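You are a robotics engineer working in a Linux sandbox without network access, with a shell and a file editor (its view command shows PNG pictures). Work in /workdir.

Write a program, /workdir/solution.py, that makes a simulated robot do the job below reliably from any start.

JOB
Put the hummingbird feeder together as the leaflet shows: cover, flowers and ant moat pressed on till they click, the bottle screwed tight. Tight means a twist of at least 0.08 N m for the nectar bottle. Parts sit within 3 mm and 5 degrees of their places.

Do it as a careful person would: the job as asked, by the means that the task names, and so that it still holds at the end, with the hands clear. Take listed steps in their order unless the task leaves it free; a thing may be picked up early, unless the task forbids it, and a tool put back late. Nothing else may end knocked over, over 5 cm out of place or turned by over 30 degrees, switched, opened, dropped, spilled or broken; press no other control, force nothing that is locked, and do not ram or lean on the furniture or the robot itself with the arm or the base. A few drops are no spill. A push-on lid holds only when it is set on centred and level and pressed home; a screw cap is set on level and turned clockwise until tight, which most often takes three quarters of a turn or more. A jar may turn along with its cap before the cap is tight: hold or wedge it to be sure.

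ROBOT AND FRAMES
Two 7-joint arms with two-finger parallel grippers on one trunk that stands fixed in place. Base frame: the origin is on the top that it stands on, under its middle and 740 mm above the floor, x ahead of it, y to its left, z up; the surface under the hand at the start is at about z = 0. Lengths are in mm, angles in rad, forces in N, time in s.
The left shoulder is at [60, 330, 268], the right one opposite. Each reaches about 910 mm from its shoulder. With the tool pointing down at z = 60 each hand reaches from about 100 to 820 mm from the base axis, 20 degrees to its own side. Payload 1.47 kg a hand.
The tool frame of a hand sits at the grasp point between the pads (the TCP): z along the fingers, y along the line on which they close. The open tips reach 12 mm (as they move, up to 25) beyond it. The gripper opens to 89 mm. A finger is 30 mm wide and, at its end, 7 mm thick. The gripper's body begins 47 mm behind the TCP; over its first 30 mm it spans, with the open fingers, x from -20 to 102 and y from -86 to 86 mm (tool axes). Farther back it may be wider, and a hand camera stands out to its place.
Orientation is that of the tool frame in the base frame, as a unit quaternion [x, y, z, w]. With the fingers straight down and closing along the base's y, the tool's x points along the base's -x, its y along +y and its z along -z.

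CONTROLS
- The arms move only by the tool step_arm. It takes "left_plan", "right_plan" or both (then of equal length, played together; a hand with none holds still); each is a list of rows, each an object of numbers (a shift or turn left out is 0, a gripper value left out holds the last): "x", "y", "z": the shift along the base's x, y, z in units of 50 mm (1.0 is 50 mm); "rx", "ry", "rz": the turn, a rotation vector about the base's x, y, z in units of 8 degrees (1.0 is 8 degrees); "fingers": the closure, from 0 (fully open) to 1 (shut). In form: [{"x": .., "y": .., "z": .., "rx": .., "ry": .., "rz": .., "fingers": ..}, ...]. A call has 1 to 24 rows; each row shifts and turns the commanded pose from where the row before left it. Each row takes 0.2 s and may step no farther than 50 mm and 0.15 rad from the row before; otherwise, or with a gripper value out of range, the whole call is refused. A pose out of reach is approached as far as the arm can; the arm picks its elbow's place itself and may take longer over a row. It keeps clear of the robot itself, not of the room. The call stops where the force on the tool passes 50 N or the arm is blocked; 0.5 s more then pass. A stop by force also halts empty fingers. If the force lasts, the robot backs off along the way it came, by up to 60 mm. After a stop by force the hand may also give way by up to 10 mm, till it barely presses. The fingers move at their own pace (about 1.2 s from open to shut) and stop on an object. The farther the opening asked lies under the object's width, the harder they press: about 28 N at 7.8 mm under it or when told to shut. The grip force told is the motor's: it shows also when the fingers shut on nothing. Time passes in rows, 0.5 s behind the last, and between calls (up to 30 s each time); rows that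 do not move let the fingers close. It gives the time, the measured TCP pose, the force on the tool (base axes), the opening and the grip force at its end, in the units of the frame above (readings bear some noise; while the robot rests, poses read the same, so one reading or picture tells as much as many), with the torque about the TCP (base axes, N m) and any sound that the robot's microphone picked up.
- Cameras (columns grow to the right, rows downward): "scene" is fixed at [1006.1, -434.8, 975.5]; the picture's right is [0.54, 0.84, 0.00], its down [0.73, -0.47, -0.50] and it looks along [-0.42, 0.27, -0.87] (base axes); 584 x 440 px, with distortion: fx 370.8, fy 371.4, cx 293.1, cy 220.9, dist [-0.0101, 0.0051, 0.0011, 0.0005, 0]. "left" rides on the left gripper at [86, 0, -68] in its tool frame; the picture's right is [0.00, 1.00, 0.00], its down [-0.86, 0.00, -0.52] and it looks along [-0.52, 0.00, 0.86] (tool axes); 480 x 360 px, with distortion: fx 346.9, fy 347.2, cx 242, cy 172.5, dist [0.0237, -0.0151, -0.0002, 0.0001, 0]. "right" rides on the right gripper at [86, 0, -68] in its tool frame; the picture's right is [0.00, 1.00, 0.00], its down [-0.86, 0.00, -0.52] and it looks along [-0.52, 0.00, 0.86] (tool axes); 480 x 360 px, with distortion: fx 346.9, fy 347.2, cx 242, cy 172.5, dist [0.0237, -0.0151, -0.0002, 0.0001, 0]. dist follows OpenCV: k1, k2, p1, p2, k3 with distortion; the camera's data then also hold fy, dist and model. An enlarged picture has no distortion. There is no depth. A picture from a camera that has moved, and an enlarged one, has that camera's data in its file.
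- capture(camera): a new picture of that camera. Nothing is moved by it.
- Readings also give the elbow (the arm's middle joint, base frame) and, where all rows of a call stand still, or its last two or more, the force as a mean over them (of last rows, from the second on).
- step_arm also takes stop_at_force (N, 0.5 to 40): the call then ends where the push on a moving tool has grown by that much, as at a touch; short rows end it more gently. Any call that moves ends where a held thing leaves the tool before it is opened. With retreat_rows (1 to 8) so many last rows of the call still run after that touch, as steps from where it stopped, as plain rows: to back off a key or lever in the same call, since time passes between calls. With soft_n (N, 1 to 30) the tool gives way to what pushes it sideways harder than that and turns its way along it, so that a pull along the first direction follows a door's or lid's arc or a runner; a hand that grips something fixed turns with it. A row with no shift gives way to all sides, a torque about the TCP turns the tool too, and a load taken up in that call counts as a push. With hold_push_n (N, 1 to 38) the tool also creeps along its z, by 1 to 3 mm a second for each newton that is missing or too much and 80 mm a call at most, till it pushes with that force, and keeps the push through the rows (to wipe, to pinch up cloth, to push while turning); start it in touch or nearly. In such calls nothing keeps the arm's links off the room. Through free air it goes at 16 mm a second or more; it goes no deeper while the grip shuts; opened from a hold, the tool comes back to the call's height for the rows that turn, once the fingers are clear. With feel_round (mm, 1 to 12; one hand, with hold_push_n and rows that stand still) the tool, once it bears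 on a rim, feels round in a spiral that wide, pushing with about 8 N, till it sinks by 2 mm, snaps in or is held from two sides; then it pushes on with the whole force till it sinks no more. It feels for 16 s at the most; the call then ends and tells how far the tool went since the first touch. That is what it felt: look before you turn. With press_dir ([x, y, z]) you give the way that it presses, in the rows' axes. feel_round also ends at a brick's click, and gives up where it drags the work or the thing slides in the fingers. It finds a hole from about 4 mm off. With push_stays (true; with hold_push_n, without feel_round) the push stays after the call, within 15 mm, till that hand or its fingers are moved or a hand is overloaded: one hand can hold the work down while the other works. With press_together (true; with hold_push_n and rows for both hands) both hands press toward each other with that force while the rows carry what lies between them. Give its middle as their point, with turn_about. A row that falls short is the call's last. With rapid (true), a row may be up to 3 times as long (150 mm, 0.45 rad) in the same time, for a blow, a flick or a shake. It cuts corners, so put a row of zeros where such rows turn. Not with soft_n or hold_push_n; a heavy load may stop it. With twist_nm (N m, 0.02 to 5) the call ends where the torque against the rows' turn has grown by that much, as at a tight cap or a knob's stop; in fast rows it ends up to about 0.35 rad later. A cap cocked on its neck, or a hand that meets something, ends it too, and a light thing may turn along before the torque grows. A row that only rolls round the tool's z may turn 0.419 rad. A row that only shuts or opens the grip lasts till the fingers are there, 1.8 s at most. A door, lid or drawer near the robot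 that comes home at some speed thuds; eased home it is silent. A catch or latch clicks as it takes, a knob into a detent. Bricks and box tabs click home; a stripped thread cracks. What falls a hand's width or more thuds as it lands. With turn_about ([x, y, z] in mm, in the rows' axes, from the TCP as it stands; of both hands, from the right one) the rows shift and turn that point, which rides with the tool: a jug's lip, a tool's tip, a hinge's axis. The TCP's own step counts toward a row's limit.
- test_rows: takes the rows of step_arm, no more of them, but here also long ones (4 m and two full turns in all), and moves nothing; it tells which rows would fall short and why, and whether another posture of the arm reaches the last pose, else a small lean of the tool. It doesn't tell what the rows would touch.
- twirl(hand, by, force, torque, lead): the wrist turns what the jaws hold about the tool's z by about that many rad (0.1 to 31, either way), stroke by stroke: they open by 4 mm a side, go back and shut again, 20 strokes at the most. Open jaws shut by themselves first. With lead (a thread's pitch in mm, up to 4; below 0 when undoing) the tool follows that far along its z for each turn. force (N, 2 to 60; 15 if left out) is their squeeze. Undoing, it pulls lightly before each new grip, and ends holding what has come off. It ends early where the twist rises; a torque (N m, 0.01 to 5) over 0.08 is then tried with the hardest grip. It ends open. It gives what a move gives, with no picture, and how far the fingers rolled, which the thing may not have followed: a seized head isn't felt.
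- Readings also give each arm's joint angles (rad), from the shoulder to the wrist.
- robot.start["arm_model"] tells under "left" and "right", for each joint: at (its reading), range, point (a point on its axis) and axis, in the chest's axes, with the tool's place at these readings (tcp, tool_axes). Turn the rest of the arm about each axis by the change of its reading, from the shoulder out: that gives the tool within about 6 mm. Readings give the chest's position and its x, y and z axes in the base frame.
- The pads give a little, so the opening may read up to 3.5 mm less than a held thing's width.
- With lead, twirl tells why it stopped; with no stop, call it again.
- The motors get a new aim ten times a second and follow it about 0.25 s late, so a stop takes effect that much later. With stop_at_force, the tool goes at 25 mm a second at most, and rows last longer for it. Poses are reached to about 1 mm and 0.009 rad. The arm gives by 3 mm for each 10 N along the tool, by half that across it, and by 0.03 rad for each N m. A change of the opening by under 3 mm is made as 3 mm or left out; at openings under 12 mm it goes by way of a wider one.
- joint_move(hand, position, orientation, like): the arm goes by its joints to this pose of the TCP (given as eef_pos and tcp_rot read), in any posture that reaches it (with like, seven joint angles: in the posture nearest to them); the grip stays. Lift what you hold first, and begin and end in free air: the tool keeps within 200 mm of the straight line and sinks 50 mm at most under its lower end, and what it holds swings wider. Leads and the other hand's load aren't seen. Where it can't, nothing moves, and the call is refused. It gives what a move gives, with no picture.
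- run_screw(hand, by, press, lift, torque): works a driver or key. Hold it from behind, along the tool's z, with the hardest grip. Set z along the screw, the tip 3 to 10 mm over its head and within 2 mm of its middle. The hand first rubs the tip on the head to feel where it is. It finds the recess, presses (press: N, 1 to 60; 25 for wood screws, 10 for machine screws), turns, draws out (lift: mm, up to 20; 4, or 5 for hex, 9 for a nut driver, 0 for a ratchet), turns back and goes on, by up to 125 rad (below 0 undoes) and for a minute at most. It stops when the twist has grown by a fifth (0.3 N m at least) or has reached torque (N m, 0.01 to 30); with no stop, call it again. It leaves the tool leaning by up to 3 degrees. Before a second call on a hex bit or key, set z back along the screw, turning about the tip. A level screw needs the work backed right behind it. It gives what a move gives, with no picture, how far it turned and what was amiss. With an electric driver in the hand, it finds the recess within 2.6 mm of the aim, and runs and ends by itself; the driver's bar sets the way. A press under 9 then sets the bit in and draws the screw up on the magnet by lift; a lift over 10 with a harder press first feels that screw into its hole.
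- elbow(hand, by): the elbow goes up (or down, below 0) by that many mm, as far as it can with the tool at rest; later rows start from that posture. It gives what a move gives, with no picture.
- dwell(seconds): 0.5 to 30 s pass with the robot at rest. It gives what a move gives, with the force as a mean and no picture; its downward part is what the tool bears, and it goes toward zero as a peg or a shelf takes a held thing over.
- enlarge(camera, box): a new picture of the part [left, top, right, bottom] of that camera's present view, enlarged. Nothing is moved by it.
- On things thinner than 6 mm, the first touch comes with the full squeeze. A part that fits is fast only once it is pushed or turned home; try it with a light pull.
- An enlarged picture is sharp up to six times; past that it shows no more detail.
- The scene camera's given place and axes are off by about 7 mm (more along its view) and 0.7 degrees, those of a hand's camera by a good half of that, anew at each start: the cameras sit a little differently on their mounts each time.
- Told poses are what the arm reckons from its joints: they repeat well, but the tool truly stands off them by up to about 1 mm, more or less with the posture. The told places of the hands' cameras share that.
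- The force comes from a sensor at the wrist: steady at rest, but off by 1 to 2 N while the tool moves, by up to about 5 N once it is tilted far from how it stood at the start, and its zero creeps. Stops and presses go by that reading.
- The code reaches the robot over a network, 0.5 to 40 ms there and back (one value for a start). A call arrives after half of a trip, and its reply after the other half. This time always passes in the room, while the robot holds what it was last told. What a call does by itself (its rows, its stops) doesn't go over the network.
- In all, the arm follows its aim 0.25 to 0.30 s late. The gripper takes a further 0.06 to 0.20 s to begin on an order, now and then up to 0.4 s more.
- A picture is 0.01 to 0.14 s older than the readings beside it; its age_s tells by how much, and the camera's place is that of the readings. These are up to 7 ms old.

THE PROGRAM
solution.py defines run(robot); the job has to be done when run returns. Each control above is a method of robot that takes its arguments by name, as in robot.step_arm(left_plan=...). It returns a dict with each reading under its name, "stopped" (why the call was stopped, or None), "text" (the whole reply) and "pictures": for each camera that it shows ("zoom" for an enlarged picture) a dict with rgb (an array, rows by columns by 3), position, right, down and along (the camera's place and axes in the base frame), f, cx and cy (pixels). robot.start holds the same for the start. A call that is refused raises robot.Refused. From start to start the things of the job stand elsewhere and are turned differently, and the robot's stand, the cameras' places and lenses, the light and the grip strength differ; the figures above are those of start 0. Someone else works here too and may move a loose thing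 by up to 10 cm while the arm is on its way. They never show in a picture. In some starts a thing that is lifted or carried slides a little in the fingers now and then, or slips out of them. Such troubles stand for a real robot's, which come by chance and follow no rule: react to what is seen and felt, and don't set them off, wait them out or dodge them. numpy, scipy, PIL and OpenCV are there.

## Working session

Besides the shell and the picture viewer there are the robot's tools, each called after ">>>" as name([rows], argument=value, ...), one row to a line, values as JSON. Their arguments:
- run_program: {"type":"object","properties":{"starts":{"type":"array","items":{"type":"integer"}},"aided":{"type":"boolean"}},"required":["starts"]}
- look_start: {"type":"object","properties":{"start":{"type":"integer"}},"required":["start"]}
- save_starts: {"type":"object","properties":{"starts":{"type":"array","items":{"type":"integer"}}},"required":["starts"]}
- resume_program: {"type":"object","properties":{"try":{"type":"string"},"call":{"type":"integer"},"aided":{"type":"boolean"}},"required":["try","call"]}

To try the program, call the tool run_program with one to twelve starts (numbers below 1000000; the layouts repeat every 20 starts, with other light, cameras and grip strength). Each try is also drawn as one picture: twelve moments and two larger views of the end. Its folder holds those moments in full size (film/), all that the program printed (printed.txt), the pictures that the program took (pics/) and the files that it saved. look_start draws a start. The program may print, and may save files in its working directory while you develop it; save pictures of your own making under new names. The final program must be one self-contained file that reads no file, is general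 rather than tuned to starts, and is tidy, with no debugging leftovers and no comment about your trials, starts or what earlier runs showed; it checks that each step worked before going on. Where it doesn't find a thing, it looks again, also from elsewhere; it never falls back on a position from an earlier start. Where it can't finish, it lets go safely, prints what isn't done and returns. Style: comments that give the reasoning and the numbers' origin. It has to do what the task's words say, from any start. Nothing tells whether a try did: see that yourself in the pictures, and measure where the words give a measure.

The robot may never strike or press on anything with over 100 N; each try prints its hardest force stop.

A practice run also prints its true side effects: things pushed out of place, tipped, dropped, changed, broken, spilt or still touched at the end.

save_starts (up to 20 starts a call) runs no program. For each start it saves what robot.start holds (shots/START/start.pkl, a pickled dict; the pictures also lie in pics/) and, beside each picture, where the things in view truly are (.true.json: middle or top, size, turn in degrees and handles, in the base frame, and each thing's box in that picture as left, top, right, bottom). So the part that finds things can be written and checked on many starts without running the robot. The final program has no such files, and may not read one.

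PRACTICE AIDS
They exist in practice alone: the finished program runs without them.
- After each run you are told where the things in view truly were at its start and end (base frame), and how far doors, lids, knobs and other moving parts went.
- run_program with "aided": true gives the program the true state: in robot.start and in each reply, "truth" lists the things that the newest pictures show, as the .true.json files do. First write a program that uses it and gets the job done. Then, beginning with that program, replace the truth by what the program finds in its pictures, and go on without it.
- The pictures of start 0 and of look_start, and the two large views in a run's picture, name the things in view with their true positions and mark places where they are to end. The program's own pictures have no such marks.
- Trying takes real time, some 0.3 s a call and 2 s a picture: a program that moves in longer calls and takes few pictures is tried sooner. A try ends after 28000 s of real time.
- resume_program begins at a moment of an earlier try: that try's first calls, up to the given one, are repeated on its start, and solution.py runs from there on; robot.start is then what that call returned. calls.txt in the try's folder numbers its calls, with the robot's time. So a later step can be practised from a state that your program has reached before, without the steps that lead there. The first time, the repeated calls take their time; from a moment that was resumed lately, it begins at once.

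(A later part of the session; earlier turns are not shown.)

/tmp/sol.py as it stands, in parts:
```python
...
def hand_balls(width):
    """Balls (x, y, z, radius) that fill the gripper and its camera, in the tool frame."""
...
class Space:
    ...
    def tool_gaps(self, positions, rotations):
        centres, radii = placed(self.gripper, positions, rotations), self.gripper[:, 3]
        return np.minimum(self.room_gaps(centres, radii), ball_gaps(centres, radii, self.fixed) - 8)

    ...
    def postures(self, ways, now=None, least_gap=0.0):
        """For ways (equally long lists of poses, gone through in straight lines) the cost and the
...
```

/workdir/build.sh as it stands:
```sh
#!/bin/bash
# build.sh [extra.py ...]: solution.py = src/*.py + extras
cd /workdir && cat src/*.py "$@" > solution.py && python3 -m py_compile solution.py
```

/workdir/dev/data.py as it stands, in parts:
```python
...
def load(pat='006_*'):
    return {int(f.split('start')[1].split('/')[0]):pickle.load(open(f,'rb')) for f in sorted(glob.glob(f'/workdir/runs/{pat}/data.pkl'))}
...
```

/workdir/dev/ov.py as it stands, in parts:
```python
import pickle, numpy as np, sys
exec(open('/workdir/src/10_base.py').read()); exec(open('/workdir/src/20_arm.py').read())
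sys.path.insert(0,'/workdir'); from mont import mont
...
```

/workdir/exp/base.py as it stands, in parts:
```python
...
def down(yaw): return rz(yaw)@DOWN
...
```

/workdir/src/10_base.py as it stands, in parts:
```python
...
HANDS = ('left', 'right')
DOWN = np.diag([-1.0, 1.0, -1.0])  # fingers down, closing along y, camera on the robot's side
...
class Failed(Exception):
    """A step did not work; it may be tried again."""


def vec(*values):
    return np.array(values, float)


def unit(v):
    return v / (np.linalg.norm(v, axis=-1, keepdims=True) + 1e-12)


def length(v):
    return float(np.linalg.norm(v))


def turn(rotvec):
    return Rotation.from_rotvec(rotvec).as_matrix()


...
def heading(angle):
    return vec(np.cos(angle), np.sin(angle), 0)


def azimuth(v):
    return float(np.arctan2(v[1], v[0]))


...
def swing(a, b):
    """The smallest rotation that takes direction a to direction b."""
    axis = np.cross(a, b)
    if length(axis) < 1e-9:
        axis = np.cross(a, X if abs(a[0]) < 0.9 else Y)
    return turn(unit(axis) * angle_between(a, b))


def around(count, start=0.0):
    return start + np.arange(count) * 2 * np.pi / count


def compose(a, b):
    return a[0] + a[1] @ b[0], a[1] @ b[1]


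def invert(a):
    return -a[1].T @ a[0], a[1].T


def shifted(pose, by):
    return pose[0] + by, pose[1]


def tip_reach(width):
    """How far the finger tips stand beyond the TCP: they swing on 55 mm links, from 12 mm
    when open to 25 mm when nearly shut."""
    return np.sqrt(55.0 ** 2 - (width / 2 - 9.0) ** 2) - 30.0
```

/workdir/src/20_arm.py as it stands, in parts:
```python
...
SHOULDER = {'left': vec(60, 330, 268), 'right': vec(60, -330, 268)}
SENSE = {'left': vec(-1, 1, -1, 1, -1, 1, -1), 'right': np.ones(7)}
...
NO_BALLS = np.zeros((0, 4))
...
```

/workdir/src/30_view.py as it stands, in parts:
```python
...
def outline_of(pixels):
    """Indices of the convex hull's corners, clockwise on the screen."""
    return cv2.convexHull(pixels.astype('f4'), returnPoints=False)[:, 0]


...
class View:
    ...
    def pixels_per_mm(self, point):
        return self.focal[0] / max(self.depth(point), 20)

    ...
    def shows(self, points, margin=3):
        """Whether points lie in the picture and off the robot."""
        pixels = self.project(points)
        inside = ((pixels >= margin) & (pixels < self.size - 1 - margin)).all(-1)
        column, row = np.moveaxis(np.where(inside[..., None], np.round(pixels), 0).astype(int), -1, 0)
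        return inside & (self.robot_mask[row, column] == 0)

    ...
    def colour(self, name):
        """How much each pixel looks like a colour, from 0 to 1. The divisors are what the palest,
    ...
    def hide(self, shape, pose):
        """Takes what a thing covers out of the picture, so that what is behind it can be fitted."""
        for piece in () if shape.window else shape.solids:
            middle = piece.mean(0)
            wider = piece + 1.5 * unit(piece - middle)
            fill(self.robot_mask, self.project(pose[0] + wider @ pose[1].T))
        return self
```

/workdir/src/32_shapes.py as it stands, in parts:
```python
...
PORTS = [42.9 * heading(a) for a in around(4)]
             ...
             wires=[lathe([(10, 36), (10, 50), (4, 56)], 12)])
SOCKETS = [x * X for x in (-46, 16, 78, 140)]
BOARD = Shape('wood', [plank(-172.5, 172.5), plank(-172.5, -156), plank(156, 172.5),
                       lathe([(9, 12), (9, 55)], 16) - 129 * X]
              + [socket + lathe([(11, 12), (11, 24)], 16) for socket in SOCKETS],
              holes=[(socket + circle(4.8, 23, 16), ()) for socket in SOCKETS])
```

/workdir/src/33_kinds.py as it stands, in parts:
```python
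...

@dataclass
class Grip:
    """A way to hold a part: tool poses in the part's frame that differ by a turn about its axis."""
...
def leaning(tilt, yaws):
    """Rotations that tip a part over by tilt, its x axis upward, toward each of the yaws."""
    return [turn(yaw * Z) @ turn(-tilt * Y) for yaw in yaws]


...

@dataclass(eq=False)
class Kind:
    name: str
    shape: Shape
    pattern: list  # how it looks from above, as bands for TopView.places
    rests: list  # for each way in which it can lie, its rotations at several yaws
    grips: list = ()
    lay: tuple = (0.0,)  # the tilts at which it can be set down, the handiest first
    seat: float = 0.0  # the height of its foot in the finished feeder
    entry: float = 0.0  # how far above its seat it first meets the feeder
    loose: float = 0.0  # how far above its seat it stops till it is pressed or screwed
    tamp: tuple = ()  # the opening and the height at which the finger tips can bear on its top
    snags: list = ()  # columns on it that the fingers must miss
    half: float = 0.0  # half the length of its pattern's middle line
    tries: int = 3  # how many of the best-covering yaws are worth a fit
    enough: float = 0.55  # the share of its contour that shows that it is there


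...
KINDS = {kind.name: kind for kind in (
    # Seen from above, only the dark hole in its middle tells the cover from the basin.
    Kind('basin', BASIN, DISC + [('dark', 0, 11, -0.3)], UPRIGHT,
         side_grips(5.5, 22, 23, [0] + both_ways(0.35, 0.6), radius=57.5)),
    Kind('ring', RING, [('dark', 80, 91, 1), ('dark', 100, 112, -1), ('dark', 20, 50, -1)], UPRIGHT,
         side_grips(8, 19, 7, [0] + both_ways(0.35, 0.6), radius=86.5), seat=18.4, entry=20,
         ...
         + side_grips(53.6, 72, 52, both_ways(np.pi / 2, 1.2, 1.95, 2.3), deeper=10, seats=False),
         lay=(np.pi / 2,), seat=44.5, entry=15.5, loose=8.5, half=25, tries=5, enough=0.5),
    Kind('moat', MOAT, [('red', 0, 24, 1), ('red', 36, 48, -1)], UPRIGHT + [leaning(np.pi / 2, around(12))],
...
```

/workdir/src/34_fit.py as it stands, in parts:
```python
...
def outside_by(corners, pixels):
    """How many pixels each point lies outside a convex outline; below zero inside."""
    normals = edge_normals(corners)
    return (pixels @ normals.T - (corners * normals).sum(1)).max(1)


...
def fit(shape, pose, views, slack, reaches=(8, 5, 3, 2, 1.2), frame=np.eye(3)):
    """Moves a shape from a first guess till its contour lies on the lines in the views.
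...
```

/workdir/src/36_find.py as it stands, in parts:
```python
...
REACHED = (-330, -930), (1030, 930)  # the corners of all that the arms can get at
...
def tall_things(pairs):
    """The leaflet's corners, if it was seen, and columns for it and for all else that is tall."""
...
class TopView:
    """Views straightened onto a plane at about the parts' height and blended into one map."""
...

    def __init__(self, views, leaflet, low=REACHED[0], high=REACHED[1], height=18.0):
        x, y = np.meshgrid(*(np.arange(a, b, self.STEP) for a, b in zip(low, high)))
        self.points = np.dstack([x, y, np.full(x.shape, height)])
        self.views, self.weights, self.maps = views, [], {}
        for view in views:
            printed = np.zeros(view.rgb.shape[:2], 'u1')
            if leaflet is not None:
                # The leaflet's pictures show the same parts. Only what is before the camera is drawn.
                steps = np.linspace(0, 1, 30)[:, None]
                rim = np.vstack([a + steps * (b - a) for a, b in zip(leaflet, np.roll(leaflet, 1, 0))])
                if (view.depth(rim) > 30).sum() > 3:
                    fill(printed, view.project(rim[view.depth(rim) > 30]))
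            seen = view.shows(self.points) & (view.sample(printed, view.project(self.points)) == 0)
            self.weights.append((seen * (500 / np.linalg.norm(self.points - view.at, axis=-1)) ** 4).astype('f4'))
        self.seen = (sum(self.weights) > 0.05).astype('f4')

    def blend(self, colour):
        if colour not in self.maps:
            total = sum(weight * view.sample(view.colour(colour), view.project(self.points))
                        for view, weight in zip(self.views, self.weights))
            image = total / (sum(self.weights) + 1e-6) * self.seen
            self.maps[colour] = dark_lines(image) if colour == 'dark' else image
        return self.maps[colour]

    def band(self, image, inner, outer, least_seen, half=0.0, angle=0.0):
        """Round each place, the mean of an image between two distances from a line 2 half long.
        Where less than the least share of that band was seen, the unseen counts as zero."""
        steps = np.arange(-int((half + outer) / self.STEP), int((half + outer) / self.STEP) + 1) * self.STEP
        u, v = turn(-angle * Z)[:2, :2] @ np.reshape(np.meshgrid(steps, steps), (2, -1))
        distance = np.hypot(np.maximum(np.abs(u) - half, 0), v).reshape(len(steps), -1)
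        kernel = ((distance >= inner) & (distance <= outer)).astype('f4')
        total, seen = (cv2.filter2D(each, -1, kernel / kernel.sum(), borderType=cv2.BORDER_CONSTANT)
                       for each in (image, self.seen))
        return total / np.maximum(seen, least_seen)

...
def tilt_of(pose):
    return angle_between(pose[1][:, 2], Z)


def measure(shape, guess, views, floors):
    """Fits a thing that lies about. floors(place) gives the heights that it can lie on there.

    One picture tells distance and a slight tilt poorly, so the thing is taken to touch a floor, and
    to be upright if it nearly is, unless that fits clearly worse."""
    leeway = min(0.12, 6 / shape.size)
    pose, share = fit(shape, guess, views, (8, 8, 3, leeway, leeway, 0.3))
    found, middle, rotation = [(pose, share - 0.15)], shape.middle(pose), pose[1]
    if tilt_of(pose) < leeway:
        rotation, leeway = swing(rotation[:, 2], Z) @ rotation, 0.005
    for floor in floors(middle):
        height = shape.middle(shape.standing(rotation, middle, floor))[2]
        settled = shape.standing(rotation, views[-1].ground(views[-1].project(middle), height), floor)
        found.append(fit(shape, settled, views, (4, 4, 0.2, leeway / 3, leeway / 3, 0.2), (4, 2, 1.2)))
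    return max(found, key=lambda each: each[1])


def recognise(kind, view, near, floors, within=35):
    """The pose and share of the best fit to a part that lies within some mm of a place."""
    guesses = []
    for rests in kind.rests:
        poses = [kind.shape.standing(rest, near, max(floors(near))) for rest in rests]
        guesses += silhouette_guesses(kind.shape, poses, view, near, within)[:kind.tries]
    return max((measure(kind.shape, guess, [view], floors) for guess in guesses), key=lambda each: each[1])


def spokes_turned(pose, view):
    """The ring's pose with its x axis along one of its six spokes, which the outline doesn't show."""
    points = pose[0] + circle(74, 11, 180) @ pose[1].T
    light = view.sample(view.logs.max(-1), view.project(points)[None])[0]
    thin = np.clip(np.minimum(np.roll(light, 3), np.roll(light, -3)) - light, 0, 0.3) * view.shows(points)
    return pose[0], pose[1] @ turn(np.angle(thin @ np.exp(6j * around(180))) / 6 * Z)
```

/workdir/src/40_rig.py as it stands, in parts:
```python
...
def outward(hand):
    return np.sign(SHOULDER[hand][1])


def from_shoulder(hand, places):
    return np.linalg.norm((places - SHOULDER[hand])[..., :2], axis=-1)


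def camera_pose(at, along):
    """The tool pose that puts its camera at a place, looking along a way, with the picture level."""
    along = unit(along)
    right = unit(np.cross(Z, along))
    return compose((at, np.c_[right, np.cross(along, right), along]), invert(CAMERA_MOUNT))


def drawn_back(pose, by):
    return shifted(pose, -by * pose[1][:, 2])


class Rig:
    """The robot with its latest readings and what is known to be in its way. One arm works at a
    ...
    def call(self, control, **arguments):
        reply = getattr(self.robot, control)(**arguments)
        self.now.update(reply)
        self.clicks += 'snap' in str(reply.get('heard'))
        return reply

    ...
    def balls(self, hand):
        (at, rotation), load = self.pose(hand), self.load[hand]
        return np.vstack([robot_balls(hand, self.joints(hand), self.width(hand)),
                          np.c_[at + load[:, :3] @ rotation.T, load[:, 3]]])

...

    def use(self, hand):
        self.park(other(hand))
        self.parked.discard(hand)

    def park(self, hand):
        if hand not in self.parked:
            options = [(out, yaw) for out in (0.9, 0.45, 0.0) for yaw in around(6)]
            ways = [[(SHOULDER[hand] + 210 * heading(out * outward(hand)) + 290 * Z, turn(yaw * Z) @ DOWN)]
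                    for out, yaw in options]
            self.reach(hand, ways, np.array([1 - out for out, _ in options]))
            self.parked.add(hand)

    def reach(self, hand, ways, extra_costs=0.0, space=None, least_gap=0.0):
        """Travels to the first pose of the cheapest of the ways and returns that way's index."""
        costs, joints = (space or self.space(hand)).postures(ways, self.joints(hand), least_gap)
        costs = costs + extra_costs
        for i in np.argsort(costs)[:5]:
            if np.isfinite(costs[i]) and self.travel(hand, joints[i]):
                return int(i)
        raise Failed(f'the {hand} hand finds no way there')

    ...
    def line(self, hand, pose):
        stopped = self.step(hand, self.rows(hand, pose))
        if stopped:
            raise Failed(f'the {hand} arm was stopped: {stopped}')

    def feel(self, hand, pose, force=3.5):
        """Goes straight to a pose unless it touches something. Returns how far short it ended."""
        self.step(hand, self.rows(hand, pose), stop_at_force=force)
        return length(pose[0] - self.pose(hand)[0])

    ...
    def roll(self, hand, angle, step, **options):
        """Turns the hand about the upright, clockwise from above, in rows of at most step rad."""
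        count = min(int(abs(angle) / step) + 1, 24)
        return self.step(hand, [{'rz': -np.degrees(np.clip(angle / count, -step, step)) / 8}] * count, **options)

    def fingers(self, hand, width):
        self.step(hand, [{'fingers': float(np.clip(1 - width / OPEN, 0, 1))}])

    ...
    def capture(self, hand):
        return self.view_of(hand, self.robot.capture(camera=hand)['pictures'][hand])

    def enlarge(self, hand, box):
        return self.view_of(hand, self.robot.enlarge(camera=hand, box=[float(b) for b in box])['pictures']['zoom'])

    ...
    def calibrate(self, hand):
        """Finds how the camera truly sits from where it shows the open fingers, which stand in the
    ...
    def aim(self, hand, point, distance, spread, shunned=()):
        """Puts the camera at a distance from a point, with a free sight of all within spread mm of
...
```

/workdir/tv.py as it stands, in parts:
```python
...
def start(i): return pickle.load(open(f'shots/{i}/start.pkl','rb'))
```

```bash
cd /workdir && cat > src/50_table.py <<'E'


# ---------------------------------------------------------------- keeping track of the parts

# Where each hand's camera surveys from, 540 mm up (x, y outward, heading in degrees): ahead, out
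# to its own side, back at the robot's feet and across the middle.
SURVEY_STOPS = (400, 250, 12), (370, 250, 100), (590, 260, 180), (380, 400, -90)
NOT_SURVEYED = np.array([[0, 0, 5000, 290.0]])  # higher than the leaflet
SPOTS = np.array([(x, y, 0.0) for x in range(100, 720, 15) for y in range(-450, 451, 15)])


class Part:
    """One thing on the table. Its pose is None while it is missing, and rough till a close view
    bears it out."""

    def __init__(self, kind):
        self.kind, self.shape, self.name = kind, kind.shape, kind.name
        self.pose = self.view = None
        self.missed_at = []  # where it was looked for in vain
        self.seen_from = []  # the directions of the close looks so far
        self.tries = 0

    @property
    def place(self):
        return self.shape.middle(self.pose)


class Table:
    """Where the parts are, loose or mounted in the feeder, and how they are found again."""

    def __init__(self, rig):
        self.rig, self.leaflet = rig, None
        names = ('basin', 'ring', 'cover', 'bottle', 'moat', 'board') + ('flower',) * 4
        self.parts = [Part(KINDS[name]) for name in names]
        self.basin, self.ring, self.cover, self.bottle, self.moat, self.board = self.parts[:6]
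        self.flowers = self.parts[6:]
        self.frame = np.zeros(3), np.eye(3)  # the feeder's foot, with x toward a port of the cover
        self.mounted = {}  # for each part in the feeder, where its foot is in that frame
        self.standing_room = [(0, 0)] + [SHOULDER[hand][:2] for hand in HANDS]

    @property
    def anchor(self):
        """The mounted part that shows best where the feeder is."""
        return [part for part in (self.basin, self.ring, self.cover) if part in self.mounted][-1]

    def note(self, part, pose, view=None):
        """Records a pose, with the view that bears it out. The feeder moves with a mounted part."""
        if part in self.mounted and pose is not None:
            rotation = self.frame[1]
            if part is self.cover and view is not None:
                # The cover looks the same each quarter turn; the nearest keeps the ports' order.
                turned = azimuth(pose[1][:, 0] @ rotation)
                rotation = turn(((turned + np.pi / 4) % (np.pi / 2) - np.pi / 4) * Z) @ rotation
            self.frame = pose[0] * (1, 1, 0), rotation
            for each, seat in self.mounted.items():
                self.mount(each, seat)
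            return
        part.pose, part.view = pose, view
        if pose is not None:
            self.rig.obstacles[part] = part.shape.columns(pose) + (view is None) * vec(0, 0, 5, 5)
        elif part not in self.mounted:
            self.rig.obstacles.pop(part, None)
        if view is not None:
            # Whoever laid the part there had room for a hand round it.
            self.rig.free.append((*part.place[:2], 150))

    def lose(self, part):
        part.missed_at.append(part.place)
        self.note(part, None)

    def mount(self, part, seat):
        self.mounted[part] = seat
        part.pose = compose(self.frame, (seat, np.eye(3)))
        self.rig.obstacles[part] = part.shape.columns(part.pose)

    def unmount(self, part):
        del self.mounted[part]
        self.note(part, part.pose)

    def seats(self, part):
        """Where a part can go, in the feeder's frame: on the axis, or in a port that is free."""
        if part not in self.flowers:
            return [part.kind.seat * Z]
        return [port + part.kind.seat * Z for port in PORTS
                if all(length((seat - port)[:2]) > 1 for seat in self.mounted.values())]

    def place_of(self, seat):
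        return self.frame[0] + self.frame[1] @ seat

    def floors(self, part):
        """A function that gives the heights on which the part can lie at a place."""
        def heights(place):
            if part in self.mounted:
                return [self.mounted[part][2]]
            raised = []  # heights, each with how far inside its edge the place is
            if self.board.pose is not None and part is not self.board:
                local = (place - self.board.pose[0]) @ self.board.pose[1]
                raised.append((12.0, (vec(172.5, 35) - np.abs(local[:2])).min()))
            if self.cover in self.mounted:
                raised.append((43.0, 63 - length((place - self.frame[0])[:2])))
            for seat in self.seats(part) if self.mounted else ():
                apart = length((place - self.place_of(seat))[:2])
                raised.append((seat[2] + part.kind.loose, -apart / 2))
            return ([height for height, inside in raised if inside > -10]
                    + [0.0] * all(inside < 10 for _, inside in raised))
        return heights

    def spot_costs(self, places, part, room, ignored=None):
        """How bad places are for setting a part down with room mm round its middle. Both hands
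        should get there with the fingers down, and turn all round without meeting what is tall."""
        columns = np.vstack([each for thing, each in self.rig.obstacles.items()
                             if thing is not part and thing is not ignored])
        beside = np.linalg.norm(places[:, None, :2] - columns[:, :2], axis=-1) - columns[:, 2]
        known = np.array(self.standing_room, float)
        shortfalls = (
            (room - beside.min(1, initial=room), 12),
            (part.shape.size / 2 + 10 - beside.min(1, initial=room), 1),
            (175 - beside[:, columns[:, 3] > 100].min(1, initial=175), 15),
            (240 - np.linalg.norm(places, axis=1), 15),  # the mast
            (50 + outside_by(known[outline_of(known)], places[:, :2]), 20),  # the table's edge
            *((np.abs(from_shoulder(hand, places) - 445) - 155, 25) for hand in HANDS))
        return sum(np.maximum(short, 0) / per_unit for short, per_unit in shortfalls)

    def free_spot(self, part, near, room):
        costs = self.spot_costs(SPOTS, part, room) + np.linalg.norm(SPOTS - near, axis=1) / 1000
        return SPOTS[costs.argmin()], costs.min()

    def survey(self):
        """Looks over all that the arms can reach, in stereo pairs that also show what is tall."""
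        rig, pairs = self.rig, []
        rig.obstacles.setdefault('tall', NOT_SURVEYED)
        for hand in sorted(HANDS, key=lambda each: each in rig.parked):
            rig.use(hand)
            stops = [(vec(x, y * outward(hand), 540), np.radians(way * outward(hand)))
                     for x, y, way in SURVEY_STOPS]
            while stops:
                poses = [camera_pose(at, heading(way + aside) * 0.62 - Z * 0.79)
                         for at, way in stops for aside in (0, 0.25, -0.25)]
                ways = [[shifted(pose, side * 30 * pose[1][:, 1]) for side in sides]
                        for pose in poses for sides in ((1, -1), (-1, 1))]
                try:
                    choice = rig.reach(hand, ways, np.tile([0, 0, 0.6, 0.6, 0.6, 0.6], len(stops)))
                except NoWay:
                    break  # the other stops overlap these
                rig.calibrate(hand)
                first = rig.capture(hand)
                rig.line(hand, ways[choice][1])
                pairs.append((first, rig.capture(hand)))
                del stops[choice // 6]
        if not pairs:
            raise Failed('no camera gets a view of the table')
        if not self.mounted:
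            self.leaflet, rig.obstacles['tall'] = tall_things(pairs)
            if self.leaflet is not None:
                self.standing_room += [corner[:2] for corner in self.leaflet[:2]]
        return [view for pair in pairs for view in pair]

    def take_stock(self):
        views = self.survey()
        self.spot(views, [part for part in self.parts if part.pose is None])
        if self.board.pose is not None:
            sockets = self.board.place + SOCKETS @ self.board.pose[1].T
            views.sort(key=lambda view: -view.shows(sockets).sum() * view.pixels_per_mm(sockets[1]))
            self.refine_board(views[:3], (14, 10, 6, 4, 3))

    def refine_board(self, views, reaches):
        (at, rotation), slack = self.board.pose, (10, 10, 0.2, 0.002, 0.002, 0.05)
        pose, share = best_of(fit(BOARD, (at, rotation @ turn(end * Z)), views, slack, reaches)
                              for end in (0, np.pi))
        if share > self.board.kind.enough:
            self.note(self.board, pose, views[0])

    def spot(self, views, parts, bounds=REACHED):
        """Gives each missing part the best place in the views that nothing else explains."""
        alike = {part.shape.colour for part in parts if part not in self.mounted}
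        for view in views:
            for each in self.mounted:
                if each.shape.colour in alike and each.pose is not None:
                    view.hide(each.shape, each.pose)
        top = TopView(views, self.leaflet, *bounds)
        if self.mounted:
            top.vouch_for(self.frame[0], 100)
        places = {kind: top.places(kind.pattern, kind.half) for kind in {each.kind for each in parts}}
        for part in parts:
            def merit(found):
                score, place, _ = found
                for each in self.parts:
                    if (each.pose is not None and each not in self.mounted
                            and each.shape.colour == part.shape.colour
                            and length((each.place - place)[:2]) < each.shape.size / 2):
                        score -= 1 if each.kind is part.kind or each.view is not None else 0.3
                return score - 0.2 * sum(length((at - place)[:2]) < 30 for at in part.missed_at[1:])

            best = max(places[part.kind], key=merit, default=None)
            if best is not None and merit(best) > 0.33:
                self.guess(part, best[1], turn(best[2] * Z) @ part.kind.rests[0][0])
                self.standing_room.append(best[1][:2])

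    def guess(self, part, place, rotation):
        self.note(part, part.shape.standing(rotation, place, max(self.floors(part)(place))))

    def look_at(self, place, distance, spread, shunned=()):
        """Aims an empty hand's camera at a place. Returns the hand and the side it looks from."""
        for hand in self.rig.free_hands(place):
            self.rig.use(hand)
            try:
                return hand, self.rig.aim(hand, place, distance, spread, shunned)
            except NoWay:
                continue
        raise NoWay('no camera gets a view of that place')

    def locate(self, part):
        """Looks closely at a part. Where it isn't, looks from higher up, then all over the table."""
        overviews, surveyed = [], False
        for _ in range(7):
            if part.pose is None and part.missed_at and len(overviews) < 3:
                place = part.missed_at[-1] * (1, 1, 0)
                hand, side = self.look_at(place, 400, 100, overviews)
                overviews.append(side)
                self.spot([self.rig.capture(hand)], [part], (place[:2] - 330, place[:2] + 330))
            elif part.pose is None and not surveyed:
                surveyed = True
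                self.spot(self.survey(), [part])
            if part.pose is not None and self.study(part):
                return
        raise Failed(f'the {part.name} is nowhere to be seen')

    def study(self, part):
        """Takes a close look at a part, and at what lies so near that the fingers must mind it."""
        size = part.shape.size
        hand, side = self.look_at(part.place, 165 + 0.55 * size, size / 2, part.seen_from[-2:])
        part.seen_from.append(side)
        if not self.identify(part, hand):
            self.lose(part)
            return False
        for each in self.parts:
            if each.pose is not None and each.view is None and each not in self.mounted:
                columns = self.rig.obstacles[each]
                gaps = np.linalg.norm(columns[:, :2] - part.place[:2], axis=1) - columns[:, 2]
                if gaps.min() < size / 2 + 30:
                    self.identify(each, hand)
        return True

    def close_up(self, part, hand, margin):
        """A picture of a part without what is mounted over it or could be taken for it."""
        view = self.rig.close_up(hand, part.place, part.shape.size + margin)
        order = list(self.mounted)
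        later = order[order.index(part) + 1:] if part in order else []
        for each in self.parts:
            known = each.view is not None or each in order
            if each.pose is not None and (each in later or (
                    each.kind is part.kind and each is not part and known)):
                view.hide(each.shape, each.pose)
        return view

    def identify(self, part, hand):
        """Finds a part's pose anew in a picture from where the hand is."""
        view = self.close_up(part, hand, 60)
        if part is self.board:
            return self.refine_board([view], (8, 5, 3, 2))
        pose, share = recognise(part.kind, view, part.place, self.floors(part))
        return self.accept(part, spokes_turned(pose, view) if part is self.ring else pose, share, view)

    def confirm(self, part, hand):
        """Sees that a loose part is still as it was. The two views together tell its pose best."""
        view = self.close_up(part, hand, 50)
        found = measure(part.shape, part.pose, [part.view, view], self.floors(part))
        return self.accept(part, *found, view)

    def track(self, hand, held=None):
        """Measures where the feeder is now, looking past the part that the hand holds."""
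        anchor = self.anchor
        view = self.close_up(anchor, hand, 20)
        if held is not None:
            view.hide(held.part.shape, compose(view.tool, held.pose))
        found = fit(anchor.shape, anchor.pose, [view], (6, 6, 0.3, 0.003, 0.003, 0.15),
                    (12, 8, 5, 3, 2, 1.2))
        return self.accept(anchor, *found, view)

    def accept(self, part, pose, share, view):
        if share > part.kind.enough:
            self.note(part, pose, view)
        return share > part.kind.enough
E
cat > src/60_job.py <<'E'


# ---------------------------------------------------------------- the job

LIFT = 55.0
HOVER = 25.0  # how far over the feeder a part waits while both are measured
PRESSES = 12, 19, 26, 32, 38  # N, rising so that no part gets more than it needs to click
TRIES = 8


@dataclass
class Held:
    part: Part
    hand: str
    grip: Grip
    pose: tuple  # the part's, in the tool frame
    width: float  # what the jaws read when they had shut on it
    origin: tuple  # the tool's pose then


@dataclass
class Target:
    """Somewhere to put a part, at a tilt: a seat in the feeder, or else a place on the table."""
    place: np.ndarray
    tilt: float = 0.0
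    cost: float = 0.0
    seat: np.ndarray = None


def pick_ways(part, grip):
    """Ways in to the part and up with it, and their costs: the jaws had best close level."""
    grasps = [compose(part.pose, pose) for pose in grip.poses]
    ways = [[drawn_back(grasp, part.kind.back), grasp, shifted(grasp, LIFT * Z)] for grasp in grasps]
    return ways, np.array([1.5 * abs(grasp[1][2, 1]) for grasp in grasps])


def put_ways(part, grip, held, target):
    """Ways down to a target for a part at the pose held in the tool frame, and their costs."""
    axis = held[1][:, 2]
    across = unit(np.cross(Y, axis))
    own_turn = np.c_[across, np.cross(axis, across), axis].T @ held[1]  # keeps the jaws level
    gripper, ways, costs = hand_balls(grip.opening), [], []
    for tilt in {target.tilt, -target.tilt}:
        for rotation in leaning(tilt, around(16)):
            lying = part.shape.standing(rotation @ own_turn, target.place, target.place[2])
            tool = compose(lying, invert(held))
            # Where the fingers would meet the table first, the part drops the last few mm.
            lowest = (tool[0][2] + gripper[:, :3] @ tool[1][2] - gripper[:, 3]).min()
            drop = np.clip(1.5 - lowest, 0, 6)
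            tool = shifted(tool, drop * Z)
            ways.append([shifted(tool, (part.kind.entry + HOVER) * Z), tool,
                         drawn_back(tool, part.kind.back)])
            # A part whose top leans toward the robot is the easier to take again.
            costs.append(0.1 * drop + 0.5 * (abs(np.sin(tilt)) + rotation[:, 2] @ unit(target.place)))
    return ways, np.array(costs)


class Job:
    """The steps of the leaflet. Each is a method that says whether it is done, and is called again
    till it is, so that after any mishap the work goes on from what is then seen."""

    def __init__(self, robot):
        self.rig = Rig(robot)
        self.table = Table(self.rig)
        self.held = None
        self.home = set()  # the parts that have clicked or are tight

    def run(self):
        table = self.table
        steps = [('finding the parts', self.find_parts, 1),
                 ('the ring', self.lay_ring, 1),
                 ('the cover', lambda: self.click_in([table.cover]), 1),
                 ('the flowers', lambda: self.click_in(table.flowers), 3),
                 ('the bottle', self.screw_in, 1),
                 ('the ant moat', lambda: self.click_in([table.moat]), 1)]
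        while steps and self.persist(*steps[0]):
            del steps[0]
        self.persist('clearing the hands', self.clear_hands, 1)
        print('Not done: ' + ', '.join(step[0] for step in steps) if steps else 'The feeder is assembled.')

    def persist(self, name, step, patience):
        mishap = False
        for _ in range(TRIES * patience):
            try:
                if mishap:
                    self.recover()
                    mishap = False
                if step():
                    return True
            except (Failed, self.rig.robot.Refused) as why:
                print(f'{name}: {why}')
                mishap = True
        return False

    # ------------------------------------------------------------ the steps

    def find_parts(self):
        """Lifts both hands over the leaflet's height first, as its place is not known yet."""
        for hand in HANDS:
            pose = self.rig.pose(hand)
            if pose[0][2] < 325:
                self.rig.line(hand, shifted(pose, (330 - pose[0][2]) * Z))
        self.table.take_stock()
        return True

    def lay_ring(self):
        """Stands the basin where both hands can work on it, and lays the ring over it."""
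        table = self.table
        basin, ring = table.basin, table.ring
        if basin not in table.mounted:
            table.locate(basin)
            here = basin.pose[0] * (1, 1, 0)
            site, cost = table.free_spot(basin, here, 120)
            if table.spot_costs(here[None], basin, 120, ring)[0] > cost + 1 and self.move(basin, site):
                return False
            table.frame = here, np.eye(3)
            table.mount(basin, np.zeros(3))
        table.locate(ring)
        # The ring gives no click. It is on when it is seen to lie level on the basin's flange.
        seat = table.seats(ring)[0]
        off = ring.pose[0] - table.place_of(seat)
        if abs(off[2]) < 2 and length(off[:2]) < 12 and tilt_of(ring.pose) < 0.03:
            table.mount(ring, seat)
            table.note(ring, ring.pose, ring.view)
            return True
        if self.bring(ring):
            self.release()
            table.unmount(ring)
        return False

    def click_in(self, parts):
        """Gets one more of the parts home, and says whether that was the last."""
        table = self.table
        part = min((each for each in parts if each not in self.home),
                   key=lambda each: (each not in table.mounted, each.pose is None, each.tries))
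        part.tries += 1
        clicks = self.rig.clicks
        if part not in table.mounted:
            table.locate(part)
            if not self.bring(part):
                return False
            self.press(self.held.hand, part, clicks)
            self.release()
        if self.rig.clicks == clicks:
            self.tamp(part, clicks)
        self.settle(part)
        return self.home.issuperset(parts)

    def screw_in(self):
        """Stands the bottle in the cover's boss, takes it anew from above and turns it tight."""
        table = self.table
        if table.bottle not in table.mounted:
            table.locate(table.bottle)
            if not self.bring(table.bottle):
                return False
            self.release()
        self.screw(table.bottle)
        self.settle(table.bottle)
        return True

    def clear_hands(self):
        self.recover()
        for hand in sorted(HANDS, key=lambda each: each in self.rig.parked):
            self.rig.park(hand)
        return True

    def settle(self, part):
        self.table.mount(part, self.table.mounted[part] * (1, 1, 0) + part.kind.seat * Z)
        self.home.add(part)

    # ------------------------------------------------------------ taking and putting down

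    def pick_space(self, part, hand, grip, alone=False):
        at, rotation = part.pose
        snags = [(*(at + rotation @ (x, y, 0))[:2], radius, at[2] + top)
                 for x, y, radius, top in part.kind.snags]
        return self.rig.space(hand, grip.opening, part, np.reshape(snags, (-1, 4)), alone=alone)

    def plan(self, part, targets):
        """The hand, grip and target that cost least from taking a part to putting it, or None."""
        options = [(grip.cost + target.cost + 0.4 * rank, hand, grip, target)
                   for rank, hand in enumerate(self.rig.free_hands(part.place))
                   for grip in part.kind.grips for target in targets
                   if grip.seats or target.seat is None]
        best, least, picks = None, np.inf, {}
        for cost, hand, grip, target in sorted(options, key=lambda option: option[0]):
            if (hand, grip) not in picks and cost + 0.3 < least:
                ways, costs = pick_ways(part, grip)
                space = self.pick_space(part, hand, grip, alone=True)
                picks[hand, grip] = (space.postures(ways, least_gap=0.5)[0] + costs).min()
            cost += picks.get((hand, grip), np.inf)
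            if cost + 0.3 < least:
                ways, costs = put_ways(part, grip, invert(grip.poses[0]), target)
                space = self.rig.space(hand, grip.opening, part, alone=True)
                cost += (space.postures(ways, least_gap=0.5)[0] + costs).min()
                if cost < least:
                    best, least = (hand, grip, target), cost
        return best

    def rests(self, part, place):
        return [Target(place, tilt, rank) for rank, tilt in enumerate(part.kind.lay)]

    def handy_spot(self, part, near):
        return self.table.free_spot(part, near, part.shape.size / 2 + 45)[0]

    def bring(self, part):
        """Takes a part into its seat and keeps hold of it there. If no grip allows that, it is only
        laid down more handily, and the answer is False."""
        table = self.table
        plan = self.plan(part, [Target(table.place_of(seat), seat=seat) for seat in table.seats(part)])
        if plan is not None:
            self.pick(part, *plan[:2])
            self.insert(plan[2].seat)
        elif not self.move(part, self.handy_spot(part, part.place)):
            raise NoWay(f'no hand can take the {part.name} where it lies')
        return plan is not None

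    def move(self, part, place):
        plan = self.plan(part, self.rests(part, place))
        if plan is not None:
            self.pick(part, *plan[:2])
            self.put_down(self.rests(part, place))
        return plan is not None

    def pick(self, part, hand, grip):
        rig, table = self.rig, self.table
        rig.use(hand)
        rig.fingers(hand, grip.opening)
        choice = rig.reach(hand, *pick_ways(part, grip), self.pick_space(part, hand, grip), 0.5)
        if not table.confirm(part, hand):
            table.lose(part)
            raise Failed(f'the {part.name} is no longer as it was')
        grasp = compose(part.pose, grip.poses[choice])
        rig.line(hand, drawn_back(grasp, part.kind.back - 10))
        if rig.feel(hand, grasp, 5) > 3:
            raise Failed(f'the fingers met something on their way to the {part.name}')
        rig.fingers(hand, 0)
        width = rig.width(hand)
        if not 0.6 * grip.width < width < grip.width + 4:
            rig.fingers(hand, grip.opening)
            raise Failed(f'the fingers missed the {part.name}')
        self.held = Held(part, hand, grip, invert(grip.poses[choice]), width, grasp)
        table.note(part, None)
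        self.note_load()
        self.lift()
        if self.look_in_hand() < 0.4:
            raise Failed(f'the {part.name} is not in the fingers as it should be')

    def lift(self):
        """Straight up, or from under an overhang first out sideways, just off the table."""
        rig, hand = self.rig, self.held.hand
        at, rotation = rig.pose(hand)
        space = rig.space(hand)
        shifts = np.array([reach * heading(way) for reach in (0, 40, 80, 120) for way in around(16)])
        rotations = np.tile(rotation, (len(shifts), 1, 1))
        gaps = [space.tool_gaps(at + part * shifts + up * Z, rotations)
                for part, up in ((1, LIFT), (0.25, 10), (0.5, 10), (1, 10))]
        if gaps[0][0] < 0:
            merit = np.minimum(gaps[0], 10) + np.minimum(gaps[1:], 3).sum(0)
            shift = shifts[np.argmax(merit - np.linalg.norm(shifts, axis=1) / 40)]
            for step in (10 * Z, 10 * Z + shift):
                rig.feel(hand, (at + step, rotation), 5)
            at = at + shift
        rig.line(hand, (at + LIFT * Z, rotation))
        self.check_hold()

    def holding(self):
        return self.rig.width(self.held.hand) > 0.7 * self.held.width

    def check_hold(self):
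        if not self.holding():
            raise Failed(f'the {self.held.part.name} slipped out')

    def note_load(self):
        (at, rotation), balls = self.held.pose, self.held.part.shape.balls
        self.rig.load[self.held.hand] = np.c_[at + balls[:, :3] @ rotation.T, balls[:, 3]]

    def look_in_hand(self):
        """Measures the held part. It counts as slid only if that fits clearly better."""
        held, shape = self.held, self.held.part.shape
        middle = shape.middle(compose(self.rig.pose(held.hand), held.pose))
        view = self.rig.close_up(held.hand, middle, shape.size + 20)
        guess = compose(view.tool, held.pose)
        firm = fit(shape, guess, [view], (1.5, 0.5, 1.5, 0.005, 0.02, 0.02), (3, 2, 1.2), view.tool[1])
        slid = fit(shape, guess, [view], (5, 1, 5, 0.03, 0.2, 0.05), (8, 5, 3, 2, 1.2), view.tool[1])
        pose, share = slid if slid[1] > firm[1] + 0.08 else firm
        if share > 0.4:
            held.pose = compose(invert(view.tool), pose)
            self.note_load()
        return share

    def carry(self, targets, also=()):
        """Takes the held part over the best of the targets. Returns the tool's pose down there."""
        held = self.held
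        options = [(way, cost + target.cost) for target in targets
                   for way, cost in zip(*put_ways(held.part, held.grip, held.pose, target))]
        ways, costs = zip(*options, *also)
        self.rig.use(held.hand)
        space = self.rig.space(held.hand, held.grip.opening, loaded=False)
        choice = self.rig.reach(held.hand, ways, np.array(costs), space, -1)
        self.check_hold()
        return ways[choice][1]

    def put_down(self, targets):
        """Sets the held part on the table, if need be where it came from."""
        origin = self.held.origin
        back = [shifted(origin, LIFT * Z), origin, drawn_back(origin, self.held.part.kind.back)]
        self.rig.feel(self.held.hand, self.carry(targets, [(back, 10)]))
        self.release()

    def release(self):
        """Opens the fingers and draws back. A part that is not mounted is guessed to be below."""
        rig, held = self.rig, self.held
        part, tool = held.part, rig.pose(held.hand)
        rig.fingers(held.hand, held.grip.opening)
        self.held, rig.load[held.hand] = None, NO_BALLS
        if part not in self.table.mounted:
            pose = compose(tool, held.pose)
            self.table.guess(part, part.shape.middle(pose), pose[1])
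        rig.line(held.hand, drawn_back(tool, part.kind.back))

    def recover(self):
        """After a mishap: gets the hands out of tight places, and empty."""
        rig = self.rig
        if self.held and (not self.holding() or self.held.part in self.table.mounted):
            self.release()
        for hand in HANDS:
            pose = rig.pose(hand)
            if rig.space(hand, loaded=False).gaps(rig.joints(hand))[0] < 15 and pose[0][2] < 250:
                loaded = len(rig.load[hand])
                rig.feel(hand, shifted(pose, LIFT * Z) if loaded else drawn_back(pose, 70), 10)
        if self.held:
            spot = self.handy_spot(self.held.part, rig.pose(self.held.hand)[0])
            self.put_down(self.rests(self.held.part, spot))

    # ------------------------------------------------------------ joining

    def insert(self, seat):
        """Lowers the held part into its seat, as far as it goes without force."""
        rig, table, held = self.rig, self.table, self.held
        part, hand, kind = held.part, held.hand, held.part.kind
        self.carry([Target(table.place_of(seat))])
        # The chamfers catch a part from 2 mm off; after two misses it is tried that far aside.
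        for aside in (0 * X, 0 * X, 2.5 * X, -2.5 * X, 2.5 * Y, -2.5 * Y):
            self.look_in_hand()
            if not table.track(hand, held):
                table.locate(table.anchor)
                self.carry([Target(table.place_of(seat))])
                self.look_in_hand()
            rotation = rig.pose(hand)[1] @ held.pose[1]
            upright = swing(rotation[:, 2], Z) @ rotation
            goal = compose((table.place_of(seat) + aside, upright), invert(held.pose))
            for gap in (HOVER / 2, 5):  # the second move takes up what the first one missed by
                rig.line(hand, shifted(goal, (kind.entry + gap) * Z))
            rig.feel(hand, shifted(goal, -1 * Z))
            self.check_hold()
            if rig.pose(hand)[0][2] - goal[0][2] < kind.loose + 3:
                if part is table.cover:
                    table.frame = table.frame[0], upright
                table.mount(part, seat + kind.loose * Z)
                return
            rig.line(hand, shifted(goal, (kind.entry + HOVER) * Z))
        raise Failed(f'the {part.name} does not go in')

    def press(self, hand, part, clicks):
        """Bears down till the part clicks or the fingers slide down it, then eases off."""
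        rig = self.rig
        lowest = rig.pose(hand)[0][2] - part.kind.loose - 2
        for force in PRESSES:
            if rig.clicks > clicks or rig.pose(hand)[0][2] < lowest:
                break
            rig.push(hand, force)
        rig.push(hand, 1.5)

    def come_above(self, part, opening, height, rise):
        """Brings a hand, fingers down, over a mounted part. Returns it and the pose in which the
        finger tips are at a height over the part's foot."""
        rig, table = self.rig, self.table

        def goal(rotation):
            return part.pose[0] + (height + tip_reach(opening)) * Z, rotation

        if table.anchor.pose is None:
            table.locate(table.anchor)
        for hand in rig.free_hands(part.place):
            rig.use(hand)
            rig.fingers(hand, opening)
            poses = [goal(turn(yaw * Z) @ DOWN) for yaw in around(12)]
            try:
                choice = rig.reach(hand, [[shifted(pose, rise * Z), pose] for pose in poses],
                                   space=rig.space(hand, without=part), least_gap=-1)
            except NoWay:
                continue
            if not table.track(hand):
                table.lose(table.anchor)
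                raise Failed('the feeder is not where it was')
            rig.line(hand, shifted(goal(poses[choice][1]), (rise - 10) * Z))
            return hand, goal(poses[choice][1])
        raise NoWay(f'no hand gets over the {part.name}')

    def tamp(self, part, clicks):
        """Presses a part home with the finger tips on its top, where they cannot slide."""
        rig = self.rig
        hand, goal = self.come_above(part, *part.kind.tamp, 35)
        rig.feel(hand, shifted(goal, -5 * Z))
        touch = rig.pose(hand)
        if abs(touch[0][2] - goal[0][2]) < 3.5:
            self.press(hand, part, clicks)
            if rig.clicks == clicks:
                # Past hold_push_n's 38 N: the arm gives 1.6 N for each mm that it is sent too far.
                rig.feel(hand, shifted(touch, -3 * Z))
                rig.step(hand, [{'z': -2 / 50}] * 14)
        rig.line(hand, shifted(touch, 35 * Z))
        if rig.clicks == clicks:
            self.table.unmount(part)
            raise Failed(f'the {part.name} does not click')

    def screw(self, bottle):
        """Turns the bottle clockwise in strokes of the wrist. The push keeps the thread in mesh and
        wedges the feeder on the table, which then holds about 0.2 N m against the turning."""
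        rig = self.rig
        hand, goal = self.come_above(bottle, 72, 75, 70)
        standing = rig.feel(hand, goal) < 3
        first, last = rig.free_roll(hand, bottle)
        zero, turned, tight = rig.twist(hand), 0.0, False
        while standing and not tight and turned < 32:
            rig.roll(hand, first - rig.spin(hand), 0.41)
            rig.fingers(hand, 0)
            standing = abs(rig.width(hand) - 54) < 3
            if standing:
                # Tight comes after about 13 rad. Far past that, the feeder must be turning along.
                push = 15 if turned < 19 else 21
                if rig.roll(hand, last - 0.9 - first, 0.21, hold_push_n=push, twist_nm=0.06):
                    tight = self.tighten(hand, push, zero)
                turned += max(rig.spin(hand) - first, 1)
                rig.push(hand, 1.5)
            rig.fingers(hand, 72)
        rig.line(hand, shifted(rig.pose(hand), 70 * Z))
        if not standing:
            self.table.unmount(bottle)
            raise Failed('the bottle does not stand in the cover')
        if not tight:
            raise Failed('the bottle does not get tight')

    def tighten(self, hand, push, zero):
        """Turns on in small steps, as a stop by twist gives a little back, till the twist is twice
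        the 0.08 N m that is asked, or has stayed well over it."""
        over = 0
        for _ in range(8):
            self.rig.roll(hand, 0.1, 0.21, hold_push_n=push)
            twist = abs(self.rig.twist(hand) - zero)
            over = over + 1 if twist > 0.105 else 0
            if twist > 0.155 or over == 4:
                return True
        return False


def run(robot):
    Job(robot).run()
E
python3 - <<'E'
import re
def sub(f,a,b,n=1):
    s=open(f).read(); assert s.count(a)>=1,(f,a); s=s.replace(a,b) if n==0 else s.replace(a,b,n); open(f,'w').write(s)
sub('src/10_base.py','''    """A step did not work; it may be tried again."""
''','''    """A step did not work; it may be tried again."""


class NoWay(Failed):
    """No clear posture or path was found."""
''')
sub('src/10_base.py','''def tip_reach(''','''def best_of(fits):
    return max(fits, key=lambda each: each[1])


def tip_reach(''')
sub('src/32_shapes.py','SOCKETS = [x * X for x in (-46, 16, 78, 140)]','SOCKETS = np.array([x * X for x in (-46, 16, 78, 140)])')
sub('src/33_kinds.py','@dataclass\nclass Grip','@dataclass(eq=False)\nclass Grip')
sub('src/33_kinds.py','''    seat: float = 0.0''','''    back: float = 55.0  # how far the fingers draw back to be clear of it
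    seat: float = 0.0''')
sub('src/33_kinds.py','lay=(np.pi / 2,), seat','lay=(np.pi / 2,), back=85, seat')
sub('src/36_find.py','return max(found, key=lambda each: each[1])','return best_of(found)')
sub('src/36_find.py','return max((measure(kind.shape, guess, [view], floors) for guess in guesses), key=lambda each: each[1])','return best_of(measure(kind.shape, guess, [view], floors) for guess in guesses)')
sub('src/36_find.py','''    def band(self,''','''    def vouch_for(self, place, radius):
        """Lets the surroundings of a place count as table, whatever their colour."""
        near = np.linalg.norm((self.points - place)[..., :2], axis=-1) < radius
        self.maps['grey'] = np.maximum(self.blend('grey'), near * self.seen)

    def band(self,''')
sub('src/36_find.py','low=REACHED[0], high=REACHED[1], height=18.0','low, high, height=18.0')
sub('src/40_rig.py',"raise Failed(f'the {hand} hand finds no way there')","raise NoWay(f'the {hand} hand finds no way there')")
sub('src/40_rig.py',"self.robot.capture(camera=hand)","self.call('capture', camera=hand)")
sub('src/40_rig.py',"self.robot.enlarge(camera=hand, box=[float(b) for b in box])","self.call('enlarge', camera=hand, box=[float(b) for b in box])")
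sub('src/40_rig.py','''    def use(self, hand):''','''    def free_hands(self, place):
        """The empty hands, first the one that is handier for a place or is at work already."""
        return sorted((hand for hand in HANDS if not len(self.load[hand])), key=lambda hand: (
            max(abs(from_shoulder(hand, place) - 420), 130) + 100 * (hand in self.parked)))

    def use(self, hand):''')
sub('src/40_rig.py','''    def fingers(self, hand, width):''','''    def spin(self, hand):
        """The last joint's angle, counted clockwise from above when the fingers point down."""
        return self.joints(hand)[6] * SENSE[hand][6]

    def free_roll(self, hand, without):
        """The least and the most spin to which the hand can roll from where it is."""
        spins = np.linspace(-2.9, 2.9, 59)
        joints = np.tile(self.joints(hand), (len(spins), 1))
        joints[:, 6] = spins * SENSE[hand][6]
        blocked = spins[self.space(hand, without=without).gaps(joints) < 3]
        first = blocked[blocked < self.spin(hand)].max(initial=-3.0) + 0.1
        last = blocked[blocked >= self.spin(hand)].min(initial=3.0) - 0.1
        if last - first < 1.9:
            raise NoWay(f'the {hand} hand has no room to turn')
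        return first, last

    def fingers(self, hand, width):''')
E
./build.sh && echo ok; python3 - <<'E'
import pickle
D=pickle.load(open('/workdir/shots/0/start.pkl','rb')); print(D.keys())
E
cut -c1-150 runs/015_start4/calls.txt | tail -12
```

```text
ok
dict_keys(['stopped', 'text', 'time_s', 'left_eef_pos', 'left_tcp_rot', 'left_force', 'left_wrist_torque', 'left_gripper_width', 'left_grip_force', 'left_joint angles', 'left_elbow', 'right_eef_pos', 'right_tcp_rot', 'right_force', 'right_wrist_torque', 'right_gripper_width', 'right_grip_force', 'right_joint angles', 'right_elbow', 'chest position', 'chest axes', 'pictures', 'arm_model'])
373 313.6 s step_arm
374 314.6 s step_arm
375 315.5 s step_arm
376 316.4 s step_arm
377 317.4 s step_arm
378 317.4 s capture
379 318.2 s step_arm
380 319.7 s step_arm
381 320.7 s step_arm
382 320.7 s capture
383 320.7 s capture
384 320.8 s enlarge
```

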